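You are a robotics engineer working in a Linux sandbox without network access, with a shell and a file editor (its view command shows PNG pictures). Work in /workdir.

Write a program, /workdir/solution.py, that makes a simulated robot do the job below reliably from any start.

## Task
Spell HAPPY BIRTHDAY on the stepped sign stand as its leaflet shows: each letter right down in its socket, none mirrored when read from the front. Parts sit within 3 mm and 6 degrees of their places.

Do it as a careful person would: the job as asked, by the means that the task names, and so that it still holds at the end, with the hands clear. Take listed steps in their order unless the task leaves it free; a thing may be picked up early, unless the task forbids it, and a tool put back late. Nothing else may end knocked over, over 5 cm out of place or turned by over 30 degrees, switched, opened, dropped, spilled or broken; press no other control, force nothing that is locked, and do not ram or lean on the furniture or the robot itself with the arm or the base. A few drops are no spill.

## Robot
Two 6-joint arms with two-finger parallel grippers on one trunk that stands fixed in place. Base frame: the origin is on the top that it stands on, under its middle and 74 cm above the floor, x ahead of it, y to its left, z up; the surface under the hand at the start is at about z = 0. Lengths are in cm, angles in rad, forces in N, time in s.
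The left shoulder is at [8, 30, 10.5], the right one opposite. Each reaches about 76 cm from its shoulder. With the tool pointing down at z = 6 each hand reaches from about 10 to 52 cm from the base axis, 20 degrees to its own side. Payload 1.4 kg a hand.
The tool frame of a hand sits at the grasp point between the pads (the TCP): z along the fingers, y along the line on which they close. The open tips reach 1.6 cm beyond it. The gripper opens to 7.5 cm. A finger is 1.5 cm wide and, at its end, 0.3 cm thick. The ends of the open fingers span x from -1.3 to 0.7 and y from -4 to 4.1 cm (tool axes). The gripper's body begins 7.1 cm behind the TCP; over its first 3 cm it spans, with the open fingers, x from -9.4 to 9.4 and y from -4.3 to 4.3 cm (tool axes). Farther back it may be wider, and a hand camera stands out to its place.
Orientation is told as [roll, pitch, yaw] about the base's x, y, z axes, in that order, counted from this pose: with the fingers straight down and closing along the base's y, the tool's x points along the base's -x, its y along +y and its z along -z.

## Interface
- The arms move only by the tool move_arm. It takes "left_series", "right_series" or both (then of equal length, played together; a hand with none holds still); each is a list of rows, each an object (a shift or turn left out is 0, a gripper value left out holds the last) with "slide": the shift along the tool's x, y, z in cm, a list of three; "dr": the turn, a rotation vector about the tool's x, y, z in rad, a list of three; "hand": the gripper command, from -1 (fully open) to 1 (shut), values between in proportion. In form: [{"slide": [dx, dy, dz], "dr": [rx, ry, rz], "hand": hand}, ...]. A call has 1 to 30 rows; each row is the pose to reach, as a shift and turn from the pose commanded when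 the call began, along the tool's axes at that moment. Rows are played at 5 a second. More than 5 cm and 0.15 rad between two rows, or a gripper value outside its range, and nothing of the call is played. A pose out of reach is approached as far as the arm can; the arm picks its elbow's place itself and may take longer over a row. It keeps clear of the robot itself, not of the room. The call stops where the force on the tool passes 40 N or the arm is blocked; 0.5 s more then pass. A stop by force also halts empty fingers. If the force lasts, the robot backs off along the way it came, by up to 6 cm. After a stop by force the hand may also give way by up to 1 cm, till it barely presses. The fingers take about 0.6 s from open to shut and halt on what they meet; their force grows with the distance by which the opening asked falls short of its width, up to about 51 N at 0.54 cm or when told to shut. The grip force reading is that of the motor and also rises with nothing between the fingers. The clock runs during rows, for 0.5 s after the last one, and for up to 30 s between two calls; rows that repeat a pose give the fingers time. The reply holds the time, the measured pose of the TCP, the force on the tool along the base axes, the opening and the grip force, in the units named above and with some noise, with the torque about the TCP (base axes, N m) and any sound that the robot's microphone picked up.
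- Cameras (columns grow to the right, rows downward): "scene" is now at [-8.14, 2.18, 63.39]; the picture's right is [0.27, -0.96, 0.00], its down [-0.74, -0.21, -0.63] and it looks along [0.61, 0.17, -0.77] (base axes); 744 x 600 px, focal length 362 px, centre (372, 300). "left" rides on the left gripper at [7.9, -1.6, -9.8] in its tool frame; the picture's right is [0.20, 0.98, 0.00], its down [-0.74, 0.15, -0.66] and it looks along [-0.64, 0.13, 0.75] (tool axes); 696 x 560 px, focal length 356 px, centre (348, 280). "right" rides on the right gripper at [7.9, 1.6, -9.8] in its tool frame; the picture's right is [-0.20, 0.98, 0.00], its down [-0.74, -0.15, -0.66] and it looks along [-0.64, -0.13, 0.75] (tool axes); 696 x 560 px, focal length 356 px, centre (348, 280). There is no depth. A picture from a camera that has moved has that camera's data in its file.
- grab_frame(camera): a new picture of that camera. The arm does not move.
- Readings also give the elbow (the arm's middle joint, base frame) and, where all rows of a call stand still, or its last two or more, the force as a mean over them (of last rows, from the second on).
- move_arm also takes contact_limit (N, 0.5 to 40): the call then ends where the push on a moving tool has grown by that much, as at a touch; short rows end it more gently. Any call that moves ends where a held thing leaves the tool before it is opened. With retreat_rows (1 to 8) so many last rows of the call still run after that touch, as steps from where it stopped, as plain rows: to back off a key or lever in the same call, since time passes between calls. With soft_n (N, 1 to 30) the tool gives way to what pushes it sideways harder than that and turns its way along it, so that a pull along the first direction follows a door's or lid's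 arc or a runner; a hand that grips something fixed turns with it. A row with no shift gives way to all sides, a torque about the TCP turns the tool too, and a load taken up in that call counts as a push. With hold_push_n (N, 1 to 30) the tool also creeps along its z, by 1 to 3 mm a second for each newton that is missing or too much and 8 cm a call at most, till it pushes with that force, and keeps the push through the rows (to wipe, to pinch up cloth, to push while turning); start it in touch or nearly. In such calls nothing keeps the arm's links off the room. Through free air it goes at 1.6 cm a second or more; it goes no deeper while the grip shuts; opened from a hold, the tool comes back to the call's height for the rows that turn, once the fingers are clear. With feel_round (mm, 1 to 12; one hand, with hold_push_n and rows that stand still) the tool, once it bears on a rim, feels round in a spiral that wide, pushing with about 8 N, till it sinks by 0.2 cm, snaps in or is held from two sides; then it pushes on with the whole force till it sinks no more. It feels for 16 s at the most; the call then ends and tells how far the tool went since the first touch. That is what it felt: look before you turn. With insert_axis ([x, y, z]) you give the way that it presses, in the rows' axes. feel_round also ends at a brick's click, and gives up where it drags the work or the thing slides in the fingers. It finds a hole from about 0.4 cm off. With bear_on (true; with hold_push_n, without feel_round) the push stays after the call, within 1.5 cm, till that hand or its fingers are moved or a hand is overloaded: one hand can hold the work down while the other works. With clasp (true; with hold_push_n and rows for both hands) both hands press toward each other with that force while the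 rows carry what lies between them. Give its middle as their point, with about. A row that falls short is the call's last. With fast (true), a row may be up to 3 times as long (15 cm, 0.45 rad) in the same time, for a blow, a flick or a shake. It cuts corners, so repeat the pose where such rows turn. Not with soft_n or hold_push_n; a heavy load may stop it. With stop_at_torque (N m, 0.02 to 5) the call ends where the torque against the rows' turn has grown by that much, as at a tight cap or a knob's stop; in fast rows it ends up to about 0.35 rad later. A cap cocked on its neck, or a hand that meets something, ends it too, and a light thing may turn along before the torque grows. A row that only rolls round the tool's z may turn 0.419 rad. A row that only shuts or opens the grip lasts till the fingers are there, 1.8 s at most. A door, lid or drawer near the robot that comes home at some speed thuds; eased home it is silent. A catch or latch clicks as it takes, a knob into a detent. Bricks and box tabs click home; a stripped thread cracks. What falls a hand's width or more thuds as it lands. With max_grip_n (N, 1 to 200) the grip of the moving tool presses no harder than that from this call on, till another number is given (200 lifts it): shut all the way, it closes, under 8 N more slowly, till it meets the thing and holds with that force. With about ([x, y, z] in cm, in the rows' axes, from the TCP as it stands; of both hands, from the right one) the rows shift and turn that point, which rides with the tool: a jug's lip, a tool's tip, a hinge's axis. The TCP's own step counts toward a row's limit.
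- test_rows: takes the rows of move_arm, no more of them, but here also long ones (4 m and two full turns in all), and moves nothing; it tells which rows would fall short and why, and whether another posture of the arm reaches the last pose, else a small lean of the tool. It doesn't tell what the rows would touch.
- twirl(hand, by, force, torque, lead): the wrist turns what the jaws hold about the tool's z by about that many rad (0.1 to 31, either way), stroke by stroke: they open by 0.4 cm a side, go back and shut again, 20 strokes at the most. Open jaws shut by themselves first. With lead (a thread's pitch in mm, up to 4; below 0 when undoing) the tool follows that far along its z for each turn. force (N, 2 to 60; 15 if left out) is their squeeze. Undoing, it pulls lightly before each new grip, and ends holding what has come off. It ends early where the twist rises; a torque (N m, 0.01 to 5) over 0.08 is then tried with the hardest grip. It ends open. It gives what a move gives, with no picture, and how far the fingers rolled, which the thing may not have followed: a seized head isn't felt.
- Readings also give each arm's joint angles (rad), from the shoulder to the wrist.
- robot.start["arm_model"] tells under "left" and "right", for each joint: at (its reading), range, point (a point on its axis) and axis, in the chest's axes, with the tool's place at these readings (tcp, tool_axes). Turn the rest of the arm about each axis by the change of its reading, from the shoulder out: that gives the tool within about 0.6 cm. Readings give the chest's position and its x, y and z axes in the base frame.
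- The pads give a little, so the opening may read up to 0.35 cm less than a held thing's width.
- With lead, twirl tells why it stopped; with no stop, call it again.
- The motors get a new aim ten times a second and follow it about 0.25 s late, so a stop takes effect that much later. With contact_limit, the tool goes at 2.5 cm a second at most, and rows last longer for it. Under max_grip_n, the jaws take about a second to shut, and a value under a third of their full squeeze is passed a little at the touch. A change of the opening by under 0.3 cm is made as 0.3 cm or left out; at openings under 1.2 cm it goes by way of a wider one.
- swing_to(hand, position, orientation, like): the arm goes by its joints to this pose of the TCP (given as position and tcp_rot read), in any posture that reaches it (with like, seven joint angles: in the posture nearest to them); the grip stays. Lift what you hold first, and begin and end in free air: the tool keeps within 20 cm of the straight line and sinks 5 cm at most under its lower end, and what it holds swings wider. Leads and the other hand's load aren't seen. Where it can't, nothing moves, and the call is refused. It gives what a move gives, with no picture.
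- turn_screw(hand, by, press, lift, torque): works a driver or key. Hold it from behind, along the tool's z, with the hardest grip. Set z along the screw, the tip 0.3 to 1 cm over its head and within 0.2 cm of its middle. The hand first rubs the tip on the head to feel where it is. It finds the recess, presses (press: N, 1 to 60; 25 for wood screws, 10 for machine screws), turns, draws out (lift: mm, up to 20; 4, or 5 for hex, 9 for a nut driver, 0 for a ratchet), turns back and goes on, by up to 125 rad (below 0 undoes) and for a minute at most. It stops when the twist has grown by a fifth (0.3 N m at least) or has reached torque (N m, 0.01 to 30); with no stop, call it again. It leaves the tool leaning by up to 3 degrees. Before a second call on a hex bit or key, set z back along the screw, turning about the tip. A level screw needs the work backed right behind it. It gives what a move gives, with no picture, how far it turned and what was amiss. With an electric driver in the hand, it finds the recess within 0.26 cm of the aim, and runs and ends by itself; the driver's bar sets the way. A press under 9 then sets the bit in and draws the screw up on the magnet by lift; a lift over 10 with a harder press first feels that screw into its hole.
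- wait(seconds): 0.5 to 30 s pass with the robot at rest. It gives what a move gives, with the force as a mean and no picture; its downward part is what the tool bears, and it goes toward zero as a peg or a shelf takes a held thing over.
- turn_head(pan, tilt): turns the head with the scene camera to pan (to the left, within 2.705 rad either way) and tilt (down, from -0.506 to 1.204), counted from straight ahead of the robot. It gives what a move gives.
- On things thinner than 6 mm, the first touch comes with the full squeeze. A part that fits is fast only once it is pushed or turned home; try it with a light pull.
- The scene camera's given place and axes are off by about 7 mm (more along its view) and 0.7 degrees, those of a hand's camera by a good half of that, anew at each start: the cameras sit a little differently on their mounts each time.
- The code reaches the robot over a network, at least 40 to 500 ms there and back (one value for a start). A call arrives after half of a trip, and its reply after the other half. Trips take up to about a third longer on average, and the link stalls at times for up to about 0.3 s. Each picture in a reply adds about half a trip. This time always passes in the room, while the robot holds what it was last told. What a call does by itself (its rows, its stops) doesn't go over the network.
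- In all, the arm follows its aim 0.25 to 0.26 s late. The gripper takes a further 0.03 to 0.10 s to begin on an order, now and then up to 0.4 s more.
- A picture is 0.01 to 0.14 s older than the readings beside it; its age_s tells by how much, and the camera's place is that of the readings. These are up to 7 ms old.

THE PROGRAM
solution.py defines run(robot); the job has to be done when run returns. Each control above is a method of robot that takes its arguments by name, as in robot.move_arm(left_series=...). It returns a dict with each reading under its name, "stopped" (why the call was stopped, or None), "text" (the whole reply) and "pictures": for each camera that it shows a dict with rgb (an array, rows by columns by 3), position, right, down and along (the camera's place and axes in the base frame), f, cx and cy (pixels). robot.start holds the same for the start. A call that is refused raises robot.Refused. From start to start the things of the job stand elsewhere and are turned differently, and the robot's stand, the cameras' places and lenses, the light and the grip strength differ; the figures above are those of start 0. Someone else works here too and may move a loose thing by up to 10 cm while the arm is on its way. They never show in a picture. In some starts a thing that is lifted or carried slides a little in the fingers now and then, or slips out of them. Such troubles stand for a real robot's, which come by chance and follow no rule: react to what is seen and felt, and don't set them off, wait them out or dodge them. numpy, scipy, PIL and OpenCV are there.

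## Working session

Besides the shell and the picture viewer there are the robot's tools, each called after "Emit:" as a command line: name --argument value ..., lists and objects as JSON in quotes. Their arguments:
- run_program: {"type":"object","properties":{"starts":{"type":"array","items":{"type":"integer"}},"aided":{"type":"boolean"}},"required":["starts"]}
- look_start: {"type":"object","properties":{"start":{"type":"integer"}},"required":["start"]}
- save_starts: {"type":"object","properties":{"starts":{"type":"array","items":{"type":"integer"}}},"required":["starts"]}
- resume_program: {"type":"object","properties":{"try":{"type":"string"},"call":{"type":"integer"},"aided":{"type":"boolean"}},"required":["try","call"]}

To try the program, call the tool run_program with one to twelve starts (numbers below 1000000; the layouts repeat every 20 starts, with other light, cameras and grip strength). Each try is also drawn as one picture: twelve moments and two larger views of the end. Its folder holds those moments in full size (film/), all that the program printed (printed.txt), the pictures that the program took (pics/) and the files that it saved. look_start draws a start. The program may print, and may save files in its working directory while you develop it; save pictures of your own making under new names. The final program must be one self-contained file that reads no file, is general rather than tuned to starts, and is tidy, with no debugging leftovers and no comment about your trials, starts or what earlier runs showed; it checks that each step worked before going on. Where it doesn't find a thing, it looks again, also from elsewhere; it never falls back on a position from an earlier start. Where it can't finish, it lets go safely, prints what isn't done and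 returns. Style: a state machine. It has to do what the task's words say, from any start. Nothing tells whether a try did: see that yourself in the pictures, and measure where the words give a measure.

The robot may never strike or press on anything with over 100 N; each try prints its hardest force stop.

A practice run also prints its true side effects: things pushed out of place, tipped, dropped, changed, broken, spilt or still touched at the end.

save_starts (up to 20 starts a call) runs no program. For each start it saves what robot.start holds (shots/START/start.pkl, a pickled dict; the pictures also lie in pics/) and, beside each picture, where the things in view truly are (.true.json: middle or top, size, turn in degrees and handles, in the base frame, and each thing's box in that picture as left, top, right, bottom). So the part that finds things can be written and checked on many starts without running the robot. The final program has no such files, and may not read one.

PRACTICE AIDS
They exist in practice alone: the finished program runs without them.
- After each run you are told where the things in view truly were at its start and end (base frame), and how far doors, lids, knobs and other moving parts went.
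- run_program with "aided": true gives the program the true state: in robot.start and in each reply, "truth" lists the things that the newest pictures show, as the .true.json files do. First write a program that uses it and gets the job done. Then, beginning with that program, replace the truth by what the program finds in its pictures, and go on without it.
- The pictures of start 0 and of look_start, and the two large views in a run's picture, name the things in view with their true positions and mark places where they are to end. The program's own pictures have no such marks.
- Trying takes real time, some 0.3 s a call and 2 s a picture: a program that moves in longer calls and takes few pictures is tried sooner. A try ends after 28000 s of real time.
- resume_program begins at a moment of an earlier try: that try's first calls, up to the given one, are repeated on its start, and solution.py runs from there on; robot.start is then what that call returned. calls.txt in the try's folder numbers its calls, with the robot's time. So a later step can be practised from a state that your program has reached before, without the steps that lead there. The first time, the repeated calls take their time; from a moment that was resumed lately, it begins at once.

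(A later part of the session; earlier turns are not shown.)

```bash
cd /workdir; cat src/s1* src/s2* src/s3*
```

```text
"""Spell HAPPY BIRTHDAY on the stepped sign stand.

Lengths are in cm and angles in rad. A pose is a 4 x 4 matrix. The frame of the
stand and of a letter has x in the reading direction, y to the rear and z up.
"""
import contextlib
import functools
import itertools
import math
from collections import Counter
from dataclasses import dataclass, field, replace

import cv2
import numpy as np
from scipy.optimize import least_squares
from scipy.spatial import ConvexHull
from scipy.spatial.distance import cdist
from scipy.spatial.transform import Rotation

# ---------------------------------------------------------------- geometry

X, Y, Z = np.eye(3)
DOWN = np.diag([-1.0, 1.0, -1.0, 1.0])


def shift(offset):
    """Pose that only translates."""
    result = np.eye(4)
    result[:3, 3] = offset
    return result


def turn(vector):
    """Pose that only rotates, by a rotation vector."""
    result = np.eye(4)
    result[:3, :3] = cv2.Rodrigues(np.asarray(vector, float))[0]
    return result


def turn_about(point, vector):
    return shift(point) @ turn(vector) @ shift(-np.asarray(point))


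def from_twist(twist):
    return shift(twist[:3]) @ turn(twist[3:])


def inverse(pose):
    result = np.eye(4)
    result[:3, :3] = pose[:3, :3].T
    result[:3, 3] = -pose[:3, 3] @ pose[:3, :3]
    return result


def twist_between(start, end):
    """Shift and rotation vector from one pose to another, in the axes of the first."""
    step = inverse(start) @ end
    return np.concatenate([step[:3, 3], Rotation.from_matrix(step[:3, :3]).as_rotvec()])


def gap(start, end):
    """Distance and angle between two poses."""
    twist = twist_between(start, end)
    return np.linalg.norm(twist[:3]), np.linalg.norm(twist[3:])


def is_near(first, second, length, angle):
    return all(np.less(gap(first, second), (length, angle)))


def from_axes(axes, origin):
    left, _, right = np.linalg.svd(np.transpose(axes))
    result = shift(origin)
    result[:3, :3] = left @ right
    return result


def level_frame(tool):
    """The frame at the TCP with x along the pads, y across them and z up."""
    return from_axes([np.cross(tool[:3, 1], Z), tool[:3, 1], Z], tool[:3, 3])


def on_table(x, y, yaw):
    return shift([x, y, 0]) @ turn(yaw * Z)


def heading(pose):
    return math.atan2(pose[1, 0], pose[0, 0])


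def place(pose, points):
    return points @ pose[:3, :3].T + pose[:3, 3]


def unit(vectors):
    return vectors / np.maximum(np.linalg.norm(vectors, axis=-1, keepdims=True), 1e-9)


def dot(first, second):
    return (first * second).sum(-1)


# ---------------------------------------------------------------- shapes of the things

FOOT = np.array([1.6, 1.0, 0.98])       # half length, half depth, height
HALF_THICK, STROKE = 0.638, 0.393       # half thickness of a glyph, radius of its strokes
LOW, HIGH = 1.18, 4.66                  # heights between which the strokes run
SOCKET = np.array([1.64, 1.04, 0.8])    # half length, half depth, depth
PITCH = 4.0
# Each step of the stand: its word, half length, front, rear, height, middle of the sockets.
STEPS = (('HAPPY', 10.6, 0.8, 5.8, 6.8, 3.3), ('BIRTHDAY', 16.6, -5.8, 0.8, 2.2, -2.5))
BEVEL = 0.04                            # how far inside the outer edges of the stand they appear
LEAFLET_SIZE = (21.0, 19.3, 15.3, 26.5)  # half width, depth, how far back its top lies, height
ONE_WAY = 'PBRD'                        # letters that read wrongly from behind


def bowl(right, bulge, top, bottom):
    """A stroke that leaves the stem, bends round in half an ellipse and comes back."""
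    angle = np.linspace(0, math.pi, 9)
    arc = zip(right - bulge * (1 - np.sin(angle)), bottom + (top - bottom) * (1 + np.cos(angle)) / 2)
    return [(STEM[0][0], top), *arc, (STEM[0][0], bottom)]


STEM = [(-0.993, LOW), (-0.993, HIGH)]
STROKES = {
    'H': [STEM, [(0.993, LOW), (0.993, HIGH)], [(-0.99, 2.97), (0.99, 2.97)]],
    'A': [[(-1.07, LOW), (0, HIGH), (1.07, LOW)], [(-0.7, 2.16), (0.7, 2.16)]],
    'P': [STEM, bowl(1.04, 0.91, HIGH, 2.77)],
    'Y': [[(-1.09, HIGH), (0, 2.86), (1.09, HIGH)], [(0, LOW), (0, 2.86)]],
    'B': [STEM, bowl(0.89, 0.82, HIGH, 3.22), bowl(1.05, 1.3, 3.22, LOW)],
    'I': [[(0, LOW), (0, HIGH)], [(-0.59, HIGH), (0.59, HIGH)], [(-0.59, LOW), (0.59, LOW)]],
    'R': [STEM, bowl(0.99, 0.84, HIGH, 2.86), [(-0.04, 2.86), (1.02, LOW)]],
    'T': [[(0, LOW), (0, HIGH)], [(-1.085, HIGH), (1.085, HIGH)]],
    'D': [STEM, bowl(1.09, 1.65, HIGH, LOW)],
}


class Convex:
    """A convex solid, given by its corners."""

    def __init__(self, corners):
        self.corners = np.array(corners, float)
        self.planes = np.unique(ConvexHull(self.corners).equations.round(6), axis=0)

    def distance(self, points):
        return (points @ self.planes[:, :3].T + self.planes[:, 3]).max(-1)

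    def span(self, eye, points):
        """Where the rays from the eye (0) through the points (1) enter and leave."""
        rate = (points - eye) @ self.planes[:, :3].T
        cross = -(self.planes[:, :3] @ eye + self.planes[:, 3]) / np.where(rate == 0, 1e-12, rate)
        return np.where(rate < 0, cross, 0).max(1), np.where(rate >= 0, cross, 1e3).min(1)

    def cast(self, eye, points):
        enter, leave = self.span(eye, points)
        return np.where(enter < leave, enter, np.inf)


def box(low, high):
    return Convex(list(itertools.product(*zip(low, high))))


class Glyph:
    """The coloured part of a letter: round-ended strokes, drawn out along y."""

    CELL, REACH = 0.025, 4.0

    def __init__(self, strokes):
        self.segments = np.array([pair for stroke in strokes for pair in zip(stroke, stroke[1:])], float)
        self.bounds = box([-1.6, -HALF_THICK, FOOT[2]], [1.6, HALF_THICK, HIGH + STROKE])
        self.corner = np.array([0, 3.0]) - self.REACH
        ticks = np.arange(0, 2 * self.REACH, self.CELL)
        self.grid = self.flat_distance(np.stack(np.meshgrid(ticks, ticks), -1) + self.corner)
        self.outlines = self.trace()
        angle = np.arange(12) * math.pi / 6
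        ring = STROKE * np.column_stack([np.cos(angle), np.sin(angle)])
        flat = np.maximum((self.segments[:, :, None] + ring).reshape(len(self.segments), -1, 2), [-9, FOOT[2]])
        self.pieces = np.concatenate([np.insert(flat, 1, y, axis=2) for y in (-HALF_THICK, HALF_THICK)], 1)

    def flat_distance(self, points):
        nearest = np.inf
        for start, end in self.segments:
            along = np.clip((points - start) @ (end - start) / ((end - start) @ (end - start)), 0, 1)
            nearest = np.minimum(nearest, np.linalg.norm(points - start - along[..., None] * (end - start), axis=-1))
        return np.maximum(nearest - STROKE, FOOT[2] - points[..., 1])

    def trace(self):
        """Closed runs of points on the outline of the face, each with its normals."""
        outlines = []
        for contour in cv2.findContours((self.grid < 0).astype(np.uint8), cv2.RETR_LIST, cv2.CHAIN_APPROX_NONE)[0]:
            points = contour[:, 0] * self.CELL + self.corner
            for _ in range(2):
                distance = self.flat_distance(points)
                normals = unit(np.column_stack([self.flat_distance(points + 1e-4 * axis) - distance for axis in np.eye(2)]))
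                points = points - distance[:, None] * normals
            outlines.append((np.insert(points, 1, 0, axis=1), np.insert(normals, 1, 0, axis=1)))
        return outlines

    def look_up(self, points):
        cell = np.clip((points[..., ::2] - self.corner) / self.CELL + 0.5, 0, len(self.grid) - 1).astype(int)
        return self.grid[cell[..., 1], cell[..., 0]]

    def distance(self, points):
        flat, depth = self.look_up(points), abs(points[..., 1]) - HALF_THICK
        solid = np.where((flat > 0) & (depth > 0), np.hypot(flat, depth), np.maximum(flat, depth))
        return np.maximum(solid, self.bounds.distance(points))

    def cast(self, eye, points):
        enter, leave = self.bounds.span(eye, points)
        marks = enter[:, None] + (leave - enter)[:, None] * np.linspace(0, 1, 24)
        inside = self.look_up(eye + marks[..., None] * (points - eye)[:, None]) < 0
        return np.where(inside & (enter < leave)[:, None], marks, np.inf).min(1)

    def edges(self, eye):
        """Rim of the glyph as seen from the eye: points, tangents and outward directions."""
        found = []
        for points, normals in self.outlines:
            facing = dot(normals, eye - points) > 0
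            for y in (-1, 1):
                rim = (facing != (y * eye[1] > HALF_THICK)) & (np.arange(len(points)) % 7 == 0)
                outward = np.where(facing[rim, None], y * Y, normals[rim])
                found.append((points[rim] + y * HALF_THICK * Y, np.cross(normals[rim], Y), outward))
            for index in np.nonzero(facing != np.roll(facing, 1))[0]:
                pair, outward = points[[index - 1, index]], normals[index - 1] + normals[index]
                bulge = pair[np.argmax(pair @ outward)]
                if normals[index - 1] @ normals[index] < 0.9:
                    bulge = np.array([bulge[0], 0, FOOT[2]]) if bulge[2] < FOOT[2] + 0.1 else None
                if bulge is not None:
                    line = bulge + np.linspace(-0.7, 0.7, 7)[:, None] * HALF_THICK * Y
                    found.append((line, np.tile(Y, (7, 1)), np.tile(outward, (7, 1))))
        points, tangents, outward = map(np.vstack, zip(*found))
        across = unit(np.cross(tangents, eye - points))
        across *= np.sign(dot(across, outward))[:, None]
        free = np.isinf(self.cast(eye, points + 0.04 * across)) & np.isinf(self.cast(eye, points + 0.15 * across))
        return points[free], tangents[free], across[free], np.zeros(free.sum(), bool)


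class Wireframe:
    """Straight edges, each between a first face and a second one that lies in more shade."""

    def __init__(self, lines, spacing):
        rows = []
        for start, end, first, second, rim in lines:
            start, end = np.array(start, float), np.array(end, float)
            count = max(2, int(np.linalg.norm(end - start) / spacing[rim]))
            rows += [(start + (end - start) * (i + 1) / (count + 1), unit(end - start), first, second, rim)
                     for i in range(count)]
        self.points, self.tangents, self.first, self.second, self.crease = map(np.array, zip(*rows))

    def edges(self, eye):
        """Edges seen from the eye: points, tangents, outward directions and which are creases."""
        sight = unit(eye - self.points)
        first, second = dot(self.first, sight), dot(self.second, sight)
        rim = (first * second < 0) & (self.crease != 'hole')
        seen = np.where(self.crease == 'plain', rim, first > 0.1)
        outward = np.where((first > 0)[:, None], self.second, self.first)
        return self.points[seen], self.tangents[seen], outward[seen], ~rim[seen]


def ring_lines(low, high, height, face, crease):
    corners = [(low[0], low[1]), (high[0], low[1]), (high[0], high[1]), (low[0], high[1])]
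    sides = [side * (-1 if crease == 'hole' else 1) for side in (-Y, X, Y, -X)]
    return [((*corners[i], height), (*corners[(i + 1) % 4], height), face, sides[i], crease) for i in range(4)]


def box_lines(low, high):
    posts = [((x, y, low[2]), (x, y, high[2]), side * X, end * Y, 'plain')
             for x, side in ((low[0], -1), (high[0], 1)) for y, end in ((low[1], -1), (high[1], 1))]
    return ring_lines(low, high, high[2], Z, 'top') + ring_lines(low, high, low[2], -Z, 'plain') + posts


@dataclass
class Shape:
    solids: list                                  # for collisions and lines of sight
    rims: dict = field(default_factory=dict)      # edge models by the colour of their surface

    def __post_init__(self):
        corners = np.vstack([getattr(solid, 'bounds', solid).corners for solid in self.solids])
        self.middle = (corners.min(0) + corners.max(0)) / 2
        self.radius = np.linalg.norm(corners - self.middle, axis=1).max()


@dataclass(eq=False)
class Body:
    shape: Shape
    pose: np.ndarray

    @property
    def middle(self):
        return place(self.pose, self.shape.middle)

    def distance(self, points):
        local = place(inverse(self.pose), points)
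        return np.min([solid.distance(local) for solid in self.shape.solids], axis=0)

    def cast(self, eye, points):
        back = inverse(self.pose)
        return np.min([solid.cast(place(back, eye), place(back, points)) for solid in self.shape.solids], axis=0)


def make_letters():
    low, high = -FOOT * [1, 1, 0], FOOT
    foot, frame = box(low, high), Wireframe(box_lines(low + 0.18 * Z, high), {'top': 0.18, 'plain': 0.18})
    glyphs = {kind: Glyph(strokes) for kind, strokes in STROKES.items()}
    return {kind: Shape([glyph, foot], {kind: glyph, 'pale': frame}) for kind, glyph in glyphs.items()}


def make_stand():
    """The shape of the stand, and the kind and seated pose of each letter in the leaflet's order."""
    solids, lines, seats = [], [], []
    for word, half, front, rear, height, row in STEPS:
        solids.append(box([-half, front, 0], [half, rear, height]))
        outline = box_lines([BEVEL - half, front + BEVEL, 0.1], [half - BEVEL, rear - BEVEL, height])
        lines += [line for line in outline if word == 'HAPPY' or min(line[0][1], line[1][1]) < 0]
        for index, kind in enumerate(word):
            middle = np.array([(index - (len(word) - 1) / 2) * PITCH, row])
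            lines += ring_lines(middle - SOCKET[:2] - BEVEL / 2, middle + SOCKET[:2] + BEVEL / 2, height, Z, 'hole')
            seats.append((kind, shift([*middle, height - SOCKET[2]])))
    return Shape(solids, {'wood': Wireframe(lines, {'hole': 0.3, 'top': 0.8, 'plain': 1.0})}), seats


def make_leaflet():
    """The folded card behind the stand, from the middle of its lower front edge."""
    half, depth, ridge, height = LEAFLET_SIZE
    corners = [(x, y, z) for x in (-half, half) for y, z in ((0, 0), (depth, 0), (ridge, height))]
    return Shape([Convex(corners)])


def resting_poses(shape):
    """Poses in which a letter rests on the table: upright, on its front, its back, either side, or its head."""
    glyph, foot = shape.solids
    planes = ConvexHull(np.vstack([glyph.pieces.reshape(-1, 3), foot.corners])).equations
    poses = [np.eye(4)]
    for side in (-Y, Y, -X, X, Z):
        near = planes[planes[:, :3] @ side > 0.85]
        plane = near[np.argmax(near[:, :3] @ [0, 0, 2.0] + near[:, 3])]
        pose = shift(-plane[3] * Z)
        pose[:3, :3] = Rotation.align_vectors([-Z], [plane[:3]])[0].as_matrix()
        poses.append(pose)
    return poses


LETTERS = make_letters()
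RESTS = {kind: resting_poses(shape) for kind, shape in LETTERS.items()}
STAND, SEATS = make_stand()
LEAFLET = make_leaflet()


# ---------------------------------------------------------------- vision

# Ranges of hue (degrees) and of saturation for each surface, with the table taken as grey.
COLOURS = {'B': [(312, 346, 0.35, 1)], 'H': [(346, 369, 0.38, 1)], 'I': [(9, 24, 0.42, 1), (9, 29, 0.7, 1)],
           'D': [(9, 24.5, 0.32, 1)], 'P': [(35, 60, 0.52, 1), (29, 60, 0.72, 1)], 'Y': [(80, 135, 0.3, 1)],
           'T': [(155, 197, 0.3, 1)], 'A': [(203, 240, 0.3, 1)], 'R': [(248, 292, 0.25, 1)],
           'wood': [(23.5, 37, 0.27, 0.72)], 'pale': [(0, 361, -1, 0.22)]}


def table_colour(pictures, part=np.s_[:240:4, ::4]):
    """The middling colour of what is nearly grey in that part of the pictures."""
    pixels = np.vstack([np.asarray(picture['rgb'], np.float32)[part].reshape(-1, 3) for picture in pictures])
    most, least = pixels.max(1), pixels.min(1)
    plain = pixels[(most - least < 0.25 * most) & (most > 70) & (most < 225)]
    return np.median(plain, axis=0) if len(plain) else np.full(3, 160, np.float32)


class View:
    """A picture with the pose of its camera and the bodies of the robot that hide things in it."""

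    def __init__(self, picture, grey, pose, screens=()):
        self.pose, self.screens = pose, list(screens)
        self.focal, self.centre = picture['f'], np.array([picture['cx'], picture['cy']]) - 0.5
        self.image = cv2.GaussianBlur(np.asarray(picture['rgb'], np.float32) / grey, (0, 0), 0.7)
        self.size = np.array(self.image.shape[1::-1])
        self.hue, self.saturation, self.value = cv2.split(cv2.cvtColor(self.image, cv2.COLOR_RGB2HSV))
        self.masks = {}

    @property
    def eye(self):
        return self.pose[:3, 3]

    def mask(self, colour):
        if colour not in self.masks:
            inside = np.zeros(self.hue.shape, bool)
            for first, last, least, most in COLOURS[colour]:
                hue = (self.hue >= first) & (self.hue < last) | (self.hue < last - 360)
                inside |= hue & (self.saturation > least) & (self.saturation <= most)
            inside &= self.value > (0.55 if colour == 'pale' else 0.15)
            self.masks[colour] = inside.astype(np.uint8)
        return self.masks[colour]

    def depth(self, points):
        return (points - self.eye) @ self.pose[:3, 2]

    def project(self, points):
        local = (points - self.eye) @ self.pose[:3, :3]
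        return self.centre + self.focal * local[..., :2] / np.maximum(local[..., 2:], 0.5)

    def rays(self, pixels):
        flat = (np.asarray(pixels) - self.centre) / self.focal
        return np.insert(flat, 2, 1, axis=-1) @ self.pose[:3, :3].T

    def at_height(self, pixels, height):
        rays = self.rays(pixels)
        return self.eye + rays * (height - self.eye[2]) / np.minimum(rays[..., 2:], -0.02)

    def shows(self, points, others=(), border=4):
        """Which of the points lie in the picture with nothing in front of them."""
        pixels = self.project(points)
        seen = (self.depth(points) > 3) & (pixels > border).all(1) & (pixels < self.size - 1 - border).all(1)
        sight = unit(points - self.eye)
        reach = np.linalg.norm(points - self.eye, axis=1)
        for body in (*self.screens, *others):
            near = seen & (np.linalg.norm(np.cross(sight, body.middle - self.eye), axis=1) < body.shape.radius)
            if near.any():
                seen[near] = body.cast(self.eye, points[near]) > 1 - 0.12 / reach[near]
        return seen

    def find_edges(self, body, others, reach, colours):
        """Search across each expected edge of the body for the edge in the picture.

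        Returns model points, the pixels found, the normals there and how many were sought.
        """
        found, sought = [], 0
        for colour in colours or body.shape.rims:
            points, tangents, outward, crease = body.shape.rims[colour].edges(place(inverse(body.pose), self.eye))
            marks = place(body.pose, points)
            seen = self.shows(marks, [body, *others])
            for other in others:
                near = seen & (np.linalg.norm(marks - other.middle, axis=1) < other.shape.radius + 0.3)
                if near.any():
                    seen[near] = other.distance(marks[near]) > (0.3 if body.shape is STAND else 0.12)
            if not seen.any():
                continue
            points, tangents, outward, crease = points[seen], tangents[seen], outward[seen], crease[seen, None]
            pixels, ahead, aside = (self.project(place(body.pose, points + 0.01 * step))
                                    for step in (0, tangents, outward))
            normals = unit((ahead - pixels)[:, ::-1] * [1, -1])
            normals *= np.sign(dot(aside - pixels, normals))[:, None]
            offsets = np.arange(-reach - 3, reach + 4)
            line = (pixels[:, None] + offsets[:, None] * normals[:, None]).astype(np.float32)
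            profile = cv2.remap(self.image, line, None, cv2.INTER_LINEAR, borderMode=cv2.BORDER_REPLICATE)
            own = cv2.remap(self.mask(colour), line, None, cv2.INTER_NEAREST)
            change = profile[:, 4:-2] - profile[:, 2:-4]
            strength, darker = np.sqrt((change ** 2).mean(2)), change.mean(2) < 0
            inner, outer = np.maximum(own[:, :-6], own[:, 1:-5]), own[:, 6:]
            if colour in LETTERS:
                likely = inner * (1 - np.minimum(outer, own[:, 5:-1]))
            else:
                likely = inner * np.where(crease, outer * darker, np.where(outer, 0.5 * darker, 1))
            peak = np.zeros(strength.shape, bool)
            peak[:, 1:-1] = (strength[:, 1:-1] >= strength[:, :-2]) & (strength[:, 1:-1] > strength[:, 2:])
            nearness = np.exp(-(offsets[3:-3] / reach) ** 2)
            score = np.minimum(strength, 0.2) * (strength > 0.03) * likely * peak * nearness
            good = score.max(1) > 0.01
            best = score.argmax(1)[good]
            before, at, after = (strength[good, best + i] for i in (-1, 0, 1))
            offset = best - reach + 0.5 * (before - after) / np.minimum(before - 2 * at + after, -1e-6)
            found.append((points[good], pixels[good] + offset[:, None] * normals[good], normals[good]))
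            sought += len(points)
        empty = (np.zeros((0, 3)), np.zeros((0, 2)), np.zeros((0, 2)))
        return (*map(np.vstack, zip(empty, *found)), sought)

    def edge_errors(self, pose, pivot, points, pixels, normals):
        """Pixel errors of edge points, and their rates for a twist of the pose about the pivot."""
        to_camera = inverse(self.pose) @ pose
        local = place(to_camera, points)
        errors = dot(self.project(place(pose, points)) - pixels, normals)
        rate = np.column_stack([normals, -dot(normals, local[:, :2]) / local[:, 2]]) * self.focal / local[:, 2:]
        rate = rate @ (to_camera @ pivot)[:3, :3]
        return errors, np.hstack([rate, np.cross(place(inverse(pivot), points), rate)])


@dataclass
class Fit:
    pose: np.ndarray
    hits: int               # edge points that lie where the pose has them
    sought: int
    information: np.ndarray  # of the twist about the pivot

    @property
    def share(self):
        return self.hits / max(self.sought, 1)


def fit_pose(shape, guess, views, spread, reaches, others=(), colours=None, pivot=np.eye(4), prior=None):
    """Move a shape until its edges lie on those in the views.

    The spread tells how far the pose may be from the prior (the guess, if none is given),
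    as a twist of the pivot, a frame fixed to the shape.
    The reaches are the search widths in pixels, round by round.
    """
    pose, prior = guess, (guess if prior is None else prior) @ pivot
    stiffness = np.diag(np.asarray(spread, float) ** -2)
    for reach in reaches:
        edges = [view.find_edges(Body(shape, pose), others, reach, colours) for view in views]
        scale = 0.7 if reach <= 3 else reach / 2.5
        for _ in range(3):
            errors, rates = map(np.concatenate, zip(*(view.edge_errors(pose, pivot, *found[:3])
                                                      for view, found in zip(views, edges))))
            weights = 0.3 / (scale + errors ** 2 / scale) ** 2
            information = rates.T @ (rates * weights[:, None])
            pull = rates.T @ (weights * errors) - stiffness @ twist_between(pose @ pivot, prior)
            pose = pose @ pivot @ from_twist(-np.linalg.solve(information + stiffness, pull)) @ inverse(pivot)
    pose = from_axes(pose[:3, :3].T, pose[:3, 3])
    return Fit(pose, int((abs(errors) < 0.9).sum()), sum(found[3] for found in edges), information)
```

```bash
cd /workdir; cat src/s4* src/s5*
```

```text
# ---------------------------------------------------------------- shape and kinematics of the arms

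SIDES = {'left': 1.0, 'right': -1.0}
HIP = np.array([6.0, 30.0, 10.5])       # point on the first axis of the left arm
SHOULDER, UPPER_ARM, WRIST = 2.0, 26.4, 7.4
FOREARM, BEND = math.hypot(24.5, 6.0), math.atan2(6.0, 24.5)
HUB_TO_TCP = np.array([4.4, 0.0, 16.63])
LOWEST = np.array([-2.583, -1.536, BEND, -1.536, 0.035, -2.059])
HIGHEST = np.array([3.019, 2.059, 3.054, 1.536, 3.107, 2.059])
SAG = np.array([2.2e-4, 1.5e-4, 7e-4])  # give of shoulder, elbow and wrist per cm of the hand's lever
# Outline of a finger's inner face (tool x, z), and its thickness by z.
FINGER_FRONT = np.array([(0.5, 1.6), (0.7, 0.8), (0.9, -2.0), (1.1, -7.0)])
FINGER_BACK = np.array([(-1.1, 1.6), (-1.6, 0.8), (-3.0, -1.3), (-5.0, -3.2), (-7.0, -4.3), (-9.6, -5.2), (-9.6, -7.0)])
FINGER_THICKNESS = ([-6.0, 1.6], [2.6, 0.3])
FULL_OPENING = 7.5
# Balls (x, y, z, radius) of which the robot keeps its hands clear: the head's pole and the bases of the arms.
POLE_BALLS = np.array([(4.3 - 0.39 * z, 0, z, 2.3) for z in np.arange(0, 46, 2.5)] + [(1.5, 0, -6, 8), (-10, 0, 60, 12)])
BASE_BALLS = np.array([(x, side * (HIP[1] + y), z, radius) for side in (-1, 1) for x, y, z, radius in
                       [(4.3, 0, z, 6.6) for z in (0, 4, 8.3)] + [(x, y, 2.6, 3.3) for x in (2, 6.7) for y in (-7.8, -4, 4, 7.8)]])


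def chain(side, joints):
    """Tool poses, and the places of shoulder, elbow, wrist and hub, for any number of postures."""
    sign, q = SIDES[side], np.moveaxis(np.asarray(joints, float)[..., None], -2, 0)
    out = np.cos(q[0]) * X - sign * np.sin(q[0]) * Y
    aside = np.cos(q[0]) * Y + sign * np.sin(q[0]) * X
    forearm, hand = q[1] + q[2] - BEND, q[1] + q[2] + q[3]
    shoulder = HIP * [1, sign, 1] + SHOULDER * out
    elbow = shoulder + UPPER_ARM * (out * np.sin(q[1]) + Z * np.cos(q[1]))
    wrist = elbow + FOREARM * (out * np.sin(forearm) + Z * np.cos(forearm))
    ahead, under = out * np.sin(hand) + Z * np.cos(hand), out * np.cos(hand) - Z * np.sin(hand)
    hub = wrist + WRIST * ahead
    along = ahead * np.sin(q[4]) - sign * aside * np.cos(q[4])
    across = aside * np.sin(q[4]) + sign * ahead * np.cos(q[4])
    front = under * np.cos(q[5]) - sign * across * np.sin(q[5])
    closing = across * np.cos(q[5]) + sign * under * np.sin(q[5])
    tool = np.zeros(hub.shape[:-1] + (4, 4))
    tool[..., :3, :] = np.stack([front, closing, along, hub + HUB_TO_TCP[0] * front + HUB_TO_TCP[2] * along], -1)
    tool[..., 3, 3] = 1
    return tool, np.stack([shoulder, elbow, wrist, hub, hub - 6.5 * under], -2)


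def solve_joints(side, tool):
    """Joint angles that put the tool at a pose, or None if it is too far away."""
    sign, front, along = SIDES[side], tool[:3, 0], tool[:3, 2]
    hub = tool[:3, 3] - tool[:3, :3] @ HUB_TO_TCP - HIP * [1, sign, 1]
    bearing = math.atan2(hub[1], hub[0])
    out, aside = np.array([[math.cos(bearing), math.sin(bearing), 0], [-math.sin(bearing), math.cos(bearing), 0]])
    hand = math.atan2(-along[2], along @ out) + math.pi / 2
    far, up = hub @ out - SHOULDER - WRIST * math.sin(hand), hub[2] - WRIST * math.cos(hand)
    cosine = (far * far + up * up - UPPER_ARM ** 2 - FOREARM ** 2) / (2 * UPPER_ARM * FOREARM)
    if abs(cosine) >= 1:
        return None
    elbow = math.acos(cosine)
    shoulder = math.atan2(far, up) - math.atan2(FOREARM * math.sin(elbow), UPPER_ARM + FOREARM * cosine)
    swing = math.acos(np.clip(-sign * along @ aside, -1, 1))
    under = out * math.cos(hand) - Z * math.sin(hand)
    across = aside * math.sin(swing) + sign * (out * math.sin(hand) + Z * math.cos(hand)) * math.cos(swing)
    return np.array([-sign * bearing, shoulder, elbow + BEND, hand - shoulder - elbow - BEND, swing,
                     -sign * math.atan2(front @ across, front @ under)])


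def leeway(joints):
    """How far the nearest joint is from the end of its range."""
    return min((joints - LOWEST).min(), (HIGHEST - joints).min())


def sag(joints):
    """How much further the weight of the hand bends the joints than their motors tell."""
    q = np.moveaxis(joints, -1, 0)
    hand = (WRIST + 4) * np.sin(q[1] + q[2] + q[3])
    forearm = hand + FOREARM * np.sin(q[1] + q[2] - BEND)
    result = np.zeros(np.shape(joints))
    result[..., 1:4] = SAG * np.stack([forearm + UPPER_ARM * np.sin(q[1]), forearm, hand], -1)
    return result


def finger_bodies(tool, opening):
    """The fingers, slightly enlarged, as they stand in the way of the hand's camera."""
    bodies = []
    for sign in (-1, 1):
        corners = [(x, sign * (opening / 2 + y), z) for x, z, thickness in
                   ((0.5, 1.7, 0.45), (-1.2, 1.7, 0.45), (0.5, -1.0, 0.9), (0.5, -7, 2.9), (-7, -5, 2.9))
                   for y in (0, thickness)]
        bodies.append(Body(Shape([Convex(corners)]), tool))
    return bodies + [Body(Shape([box([-9.4, -4.9, -11], [1.6, 4.9, -6.3])]), tool)]


@functools.lru_cache
def hand_balls(side, opening):
    """Balls (x, y, z, radius in the tool frame) that fill the fingers, the gripper and its camera."""
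    balls = []
    for z in (1.6, 1.2, 0.8, 0.3, -0.2, -0.8, -1.4, -2.1, -3.0, -4.0, -5.2):
        front, back = (np.interp(-z, -edge[:, 1], edge[:, 0]) for edge in (FINGER_FRONT, FINGER_BACK))
        radius = np.interp(z, *FINGER_THICKNESS) / 2
        for sign in (-1, 1):
            balls += [(x, sign * opening / 2, z, 0) for x in (front, back)]
            balls += [(x, sign * (opening / 2 + radius), z, radius) for x in np.linspace(back + radius, front - radius, 3)]
    balls += [(x, y, -8.2, 1.7) for x in (-8.2, -5.6, -3.0, -0.4) for y in (-2.9, 0, 2.9)]
    balls += [(-4.4, 0, z, 3.3) for z in (-11, -14, -17)]
    balls += [(8.7, -1.8 * SIDES[side], -10.7, 2.1), (5.5, -SIDES[side], -12, 1.8), (2, 0, -12, 1.8)]
    return np.array(balls)


def link_balls(points):
    """Centres and radii of balls along the upper arm, the forearm and the wrist."""
    marks = ((0, 1, (0, 0.2, 0.4, 0.6, 0.8, 1), 4.5), (1, 2, (0.2, 0.4, 0.6, 0.8, 1), 4.5),
             (2, 3, (0.5, 1), 3.8), (3, 4, (1,), 3.8))
    centres = [points[..., a, :] + part * (points[..., b, :] - points[..., a, :])
               for a, b, parts, _ in marks for part in parts]
    return np.stack(centres, -2), np.array([radius for _, _, parts, radius in marks for _ in parts])


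def self_clearance(hand, radii, points):
    """Free space between an arm and the fixed parts of the robot, and between its hand and its upper arm."""
    def apart(centres, sizes, balls):
        distances = cdist(centres.reshape(-1, 3), balls[:, :3]) - balls[:, 3]
        return (distances.min(1).reshape(len(centres), -1) - sizes).min(1)

    offsets, upper_arm = hand - points[:, :1], points[:, 1:2] - points[:, :1]
    along = np.clip(dot(offsets, upper_arm) / UPPER_ARM ** 2, 0, 1)
    folded = (np.linalg.norm(offsets - along[..., None] * upper_arm, axis=2) - radii).min(1) - 4.5
    return np.min([folded, apart(hand, radii, np.vstack([POLE_BALLS, BASE_BALLS])), apart(*link_balls(points), POLE_BALLS)], axis=0)


def link_bodies(tool, points):
    """Rough hulls of an arm's links and gripper, as they stand in the way of the other cameras."""
    cube = np.array(list(itertools.product((-4.5, 4.5), repeat=3)))
    joints = [points[0] * [1, 1, 0], *points[:4]]
    hulls = [np.vstack([start + cube, end + cube]) for start, end in zip(joints, joints[1:])]
    hulls.append(place(tool, box([-10, -5, -20], [10.5, 5, -5]).corners))
    return [Body(Shape([Convex(hull)]), np.eye(4)) for hull in hulls]


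# ---------------------------------------------------------------- moving an arm

ROW_SHIFT, ROW_TURN = 4.2, 0.135        # longest step between two rows of a call
FINGERTIP = np.array([0.45, 3.9, 1.6])  # outermost point of an open finger, as its camera sees it
# Heights of the poses on the way up from a letter or a seat, and how far the hand may lean outward there.
RISES = ((0, 0.04), (1.3, 0.06), (2.5, 0.14), (3.8, 0.24), (5.0, 0.34), (6.5, 0.44))
# Usual size of an arm's errors: joint offsets, twist of the camera's mount, shift and tilt of the base.
ERROR_SPREAD = np.concatenate([np.repeat([0.008, 0.04, 0.3, 0.006], 3), [1.0, 0.6, 0.2, 0.015, 0.015]])


class Halted(Exception):
    """A move could not be made, or did not run to its end."""


class Arm:
    """One arm. Postures are joint angles as the motors read them; poses are calibrated ones."""

    def __init__(self, robot, side):
        self.robot, self.side = robot, side
        sign = SIDES[side]
        self.lens = from_axes([[0.202 * sign, 0.979, 0.002 * sign], [-0.738, 0.153 * sign, -0.657],
                               [-0.643, 0.133 * sign, 0.754]], [7.88, -1.57 * sign, -9.8])
        self.set_errors(np.zeros(len(ERROR_SPREAD)))
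        self.grey = table_colour([robot.start['pictures'][side]])
        self.read(robot.start)
        self.command, self.in_step = self.posture, False
        self.trim = np.zeros(6)         # what is added to a command to make up for friction and load

    def set_errors(self, errors):
        self.errors, self.offsets = errors, errors[:6]
        self.mount = self.lens @ from_twist(errors[6:12])
        hip = shift(HIP * [1, SIDES[self.side], 0])
        self.base = hip @ from_twist(np.append(errors[12:], 0)) @ inverse(hip)

    def read(self, reply):
        tool = shift(reply[self.side + '_position'])
        tool[:3, :3] = Rotation.from_euler('xyz', reply[self.side + '_tcp_rot']).as_matrix() @ DOWN[:3, :3]
        self.posture = self.posture_of(tool, reply)
        self.opening = reply[self.side + '_gripper_width']
        self.force = np.array(reply[self.side + '_force'])

    def posture_of(self, tool, reply=None):
        posture = solve_joints(self.side, tool)
        if posture is None:
            return np.delete(reply[self.side + '_joint angles'], 2) if reply else self.posture
        return posture

    def frames(self, postures):
        tools, points = chain(self.side, postures + self.offsets + sag(postures))
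        return self.base @ tools, place(self.base, points)

    def tool(self, posture=None):
        return self.frames(self.posture if posture is None else posture)[0]

    def camera(self, posture=None):
        return self.tool(posture) @ self.mount

    def aim(self, tool, room=0.03):
        """The posture that brings the tool to a pose with that much room in every joint, or None."""
        joints = solve_joints(self.side, inverse(self.base) @ tool)
        if joints is None:
            return None
        posture = joints - self.offsets - sag(joints - self.offsets)
        return posture if min(leeway(joints), leeway(posture)) > room else None

    def ease(self, tool, most, about=1.6):
        """The pose, leant outward about a point on the tool's z by as little as the wrist needs; or None."""
        pivot = shift(place(tool, about * Z))
        axis = unit(np.cross(tool[:3, 3] - HIP * [1, SIDES[self.side], 1], Z))
        for angle in np.linspace(0, most, 5):
            leant = pivot @ turn(angle * axis) @ inverse(pivot) @ tool
            if self.aim(leant, 0.04) is not None:
                return leant
        return None

    def way_up(self, tool):
        """Poses from this one straight up, as far as the arm gets."""
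        eased = (self.ease(shift(rise * Z) @ tool, lean) for rise, lean in RISES)
        return list(itertools.takewhile(lambda pose: pose is not None, eased))

    def bodies(self):
        tool, points = self.frames(self.posture)
        return finger_bodies(tool, self.opening) + link_bodies(tool, points)

    def shoot(self):
        """A picture from the hand's camera, and the posture in which it was taken."""
        picture = self.robot.grab_frame(camera=self.side)['pictures'][self.side]
        read = from_axes([picture['right'], picture['down'], picture['along']], picture['position'])
        self.posture = self.posture_of(read @ inverse(self.lens))
        return picture, self.posture

    def make_view(self, picture, posture):
        tool, points = self.frames(posture)
        return View(picture, self.grey, tool @ self.mount, finger_bodies(tool, self.opening) + link_bodies(tool, points)[:2])

    def look(self):
        return self.make_view(*self.shoot())

    def play(self, commands, opening=None, **options):
        """One call through the commanded postures."""
        start, rows = chain(self.side, self.command)[0], []
        for tool in chain(self.side, commands)[0]:
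            twist = twist_between(start, tool)
            rows.append({'slide': twist[:3].tolist(), 'dr': twist[3:].tolist()})
            if opening is not None:
                rows[-1]['hand'] = float(np.clip(1 - opening / 3.77, -1, 1)) if opening < FULL_OPENING else -1.0
        try:
            reply = self.robot.move_arm(**{self.side + '_series': rows}, **options)
        except self.robot.Refused as refusal:
            raise Halted(str(refusal)) from None
        self.read(reply)
        self.command = np.array(commands[-1])
        trouble = reply['stopped'] or next((key for key in reply if 'out of reach' in key), None)
        if trouble:
            self.command, self.trim, self.in_step = self.posture, np.zeros(6), False
            raise Halted(trouble)

    def get_in_step(self):
        """Give an absolute command, so that the shifts of later rows start from a known pose."""
        tool = chain(self.side, self.posture)[0]
        angles = Rotation.from_matrix((tool @ DOWN)[:3, :3]).as_euler('xyz')
        try:
            reply = self.robot.swing_to(hand=self.side, position=tool[:3, 3].tolist(), orientation=angles.tolist(),
                                        like=np.insert(self.posture, 2, 0).tolist())
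        except self.robot.Refused:
            return
        self.command, self.trim, self.in_step = self.posture, np.zeros(6), True
        self.read(reply)

    def sweep(self, posture, opening=None):
        """Move all joints evenly to a posture, easing in and out."""
        self.trim = np.zeros(6)
        tools = chain(self.side, np.linspace(self.command, posture, 13))[0]
        steps = np.array([gap(*pair) for pair in zip(tools, tools[1:])]) / [ROW_SHIFT, ROW_TURN]
        length = 12 * steps.max()
        calls = int(length / 18) + 1
        eased = (1 - np.cos(np.linspace(0, math.pi, int(1.57 * length / calls) + 3)[1:])) / 2
        for end in np.linspace(self.command, posture, calls + 1)[1:]:
            self.play(self.command + eased[:, None] * (end - self.command), opening)

    def trimmed(self, posture):
        return np.clip(posture + self.trim, LOWEST + 0.002, HIGHEST - 0.002)

    def path(self, tools, step):
        """Commands along straight lines from the commanded pose through the given ones."""
        commands, start = [], self.tool(self.command - self.trim)
        for tool in tools:
            twist, (length, angle) = twist_between(start, tool), gap(start, tool)
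            count = int(max(length / step, angle / min(0.2 * step, 0.1))) + 1
            commands += [self.aim(start @ from_twist(twist * (i + 1) / count), 0.004) for i in range(count)]
            start = tool
        if any(command is None for command in commands):
            raise Halted('the way is out of reach')
        return [self.trimmed(command) for command in commands]

    def glide(self, *tools, step=1.0, **options):
        """Move the tool along straight lines, by about that many cm a row."""
        commands = [self.command, *self.path(tools, step)]
        commands = commands[1:] + commands[-1:]
        for first in range(0, len(commands), 30):
            self.play(commands[first:first + 30], **options)

    def settle(self, tool, within=0.08, rounds=4, step=1.0):
        """Glide to a pose in free air, and correct the command until the joints are there."""
        self.glide(tool, step=step)
        wanted = self.command - self.trim
        for _ in range(rounds):
            length, angle = gap(self.tool(), tool)
            if length < within and angle < 0.1 * within:
                break
            self.trim = np.clip(self.trim + wanted - self.posture, -0.03, 0.03)
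            self.play([self.trimmed(wanted)] * 2)

    def come_down(self, high, low, within=0.06, rounds=4):
        """Reach the lower pose slowly from the higher one, so that friction acts as it will further down."""
        for count in range(rounds):
            if count:
                self.trim = np.clip(self.command - self.posture, -0.03, 0.03)
            self.glide(high, step=0.7)
            self.glide(low, step=0.15)
            if is_near(self.tool(), low, within, 0.2 * within):
                break

    def rock(self, tool, about):
        """Keep the command at a pose while it wobbles round a point on the tool's z."""
        commands = []
        for row in range(26):
            angle, size = row * math.pi / 3, np.clip(min(row + 1, 23 - row) / 4, 0, 1)
            sway = size * np.array([math.cos(angle), math.sin(angle), 0])
            wobble = shift(0.3 * sway + about * Z) @ turn(0.05 * (np.cross(sway, Z) + size * math.sin(1.5 * angle) * Z))
            posture = self.aim(tool @ wobble @ shift(-about * Z), 0.004)
            commands.append(self.command if posture is None else self.trimmed(posture))
        self.play(commands)

    def relax(self):
        """Stop pressing on what the hand has run up against."""
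        self.play([self.trimmed(self.posture)] * 2)

    def rise(self):
        """Go straight up into free air."""
        tool = self.tool()
        way = [self.ease(shift(rise * Z) @ tool, lean + 0.04) for rise, lean in RISES[1:]]
        self.glide(*(pose for pose in way if pose is not None), step=1.3)

    def feel_down(self, depth):
        """Go down by that much, or until the hand meets something."""
        tool = self.tool()
        way = [self.ease(shift(-drop * Z) @ tool, 0.5) for drop in np.linspace(0, depth, 8)]
        with contextlib.suppress(Halted):
            self.glide(*(pose for pose in way if pose is not None), step=0.5, contact_limit=10)

    def set_opening(self, opening, rows=3):
        self.play([self.command] * rows, opening)


@dataclass
class Sighting:
    """The stand as a hand's camera saw it."""
    arm: Arm
    posture: np.ndarray
    view: View
    fit: Fit


def find_fingertips(views):
    """Pixels of the two open fingertips: the top of what is dark in all pictures alike."""
    dark = np.median([view.value for view in views], axis=0) < 0.62
    _, parts = cv2.connectedComponents(dark.astype(np.uint8))
    rows, columns = np.nonzero(parts == np.bincount(parts[dark], minlength=1).argmax())
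    tips = []
    for half in (columns < views[0].centre[0], columns > views[0].centre[0]):
        if not half.any():
            return None
        top = rows[half].min()
        tips.append([columns[half & (rows <= top + 2)].mean(), top - 0.5])
    return np.array(tips)


def calibrate(sightings, stand):
    """Fit the errors of the arms and the pose of the stand to the sightings.

    Returns that pose and, for each sighting, its misfit in standard deviations.
    """
    arms = list(dict.fromkeys(sighting.arm for sighting in sightings))
    noise = np.diag(np.repeat([0.06, 0.0025], 3) ** 2)
    weights = [np.linalg.inv(np.linalg.cholesky(noise + np.linalg.inv(each.fit.information + 1e-3 * np.eye(6))))
               for each in sightings]
    seen = [inverse(each.view.pose) @ each.fit.pose for each in sightings]
    views = {arm: [each.view for each in sightings if each.arm is arm] for arm in arms}
    tips = {arm: find_fingertips(views[arm]) for arm in arms if len(views[arm]) >= 3}

    def misfits(values):
        for arm, errors in zip(arms, np.split(values[3:], len(arms))):
            arm.set_errors(errors)
        parts = []
        for each, weight, relative in zip(sightings, weights, seen):
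            pivot = shift(inverse(relative)[:3, 3])
            parts.append(weight @ twist_between(on_table(*values[:3]) @ pivot, each.arm.camera(each.posture) @ relative @ pivot))
        for arm, pixels in tips.items():
            if pixels is not None:
                local = place(inverse(arm.mount), FINGERTIP * [[1, -1, 1], [1, 1, 1]])
                view = views[arm][0]
                parts.append((view.centre + view.focal * local[:, :2] / local[:, 2:] - pixels).ravel() / 0.8)
        return np.concatenate(parts + [arm.errors / ERROR_SPREAD for arm in arms])

    start = np.concatenate([[*stand[:2, 3], heading(stand)]] + [arm.errors for arm in arms])
    scale = np.concatenate([[0.5, 0.5, 0.02]] + [ERROR_SPREAD] * len(arms))
    values = least_squares(misfits, start, loss='soft_l1', f_scale=2.0, x_scale=scale, ftol=1e-4).x
    misfit = misfits(values)[:6 * len(sightings)].reshape(-1, 6)
    return on_table(*values[:3]), np.sqrt((misfit ** 2).mean(1))
```

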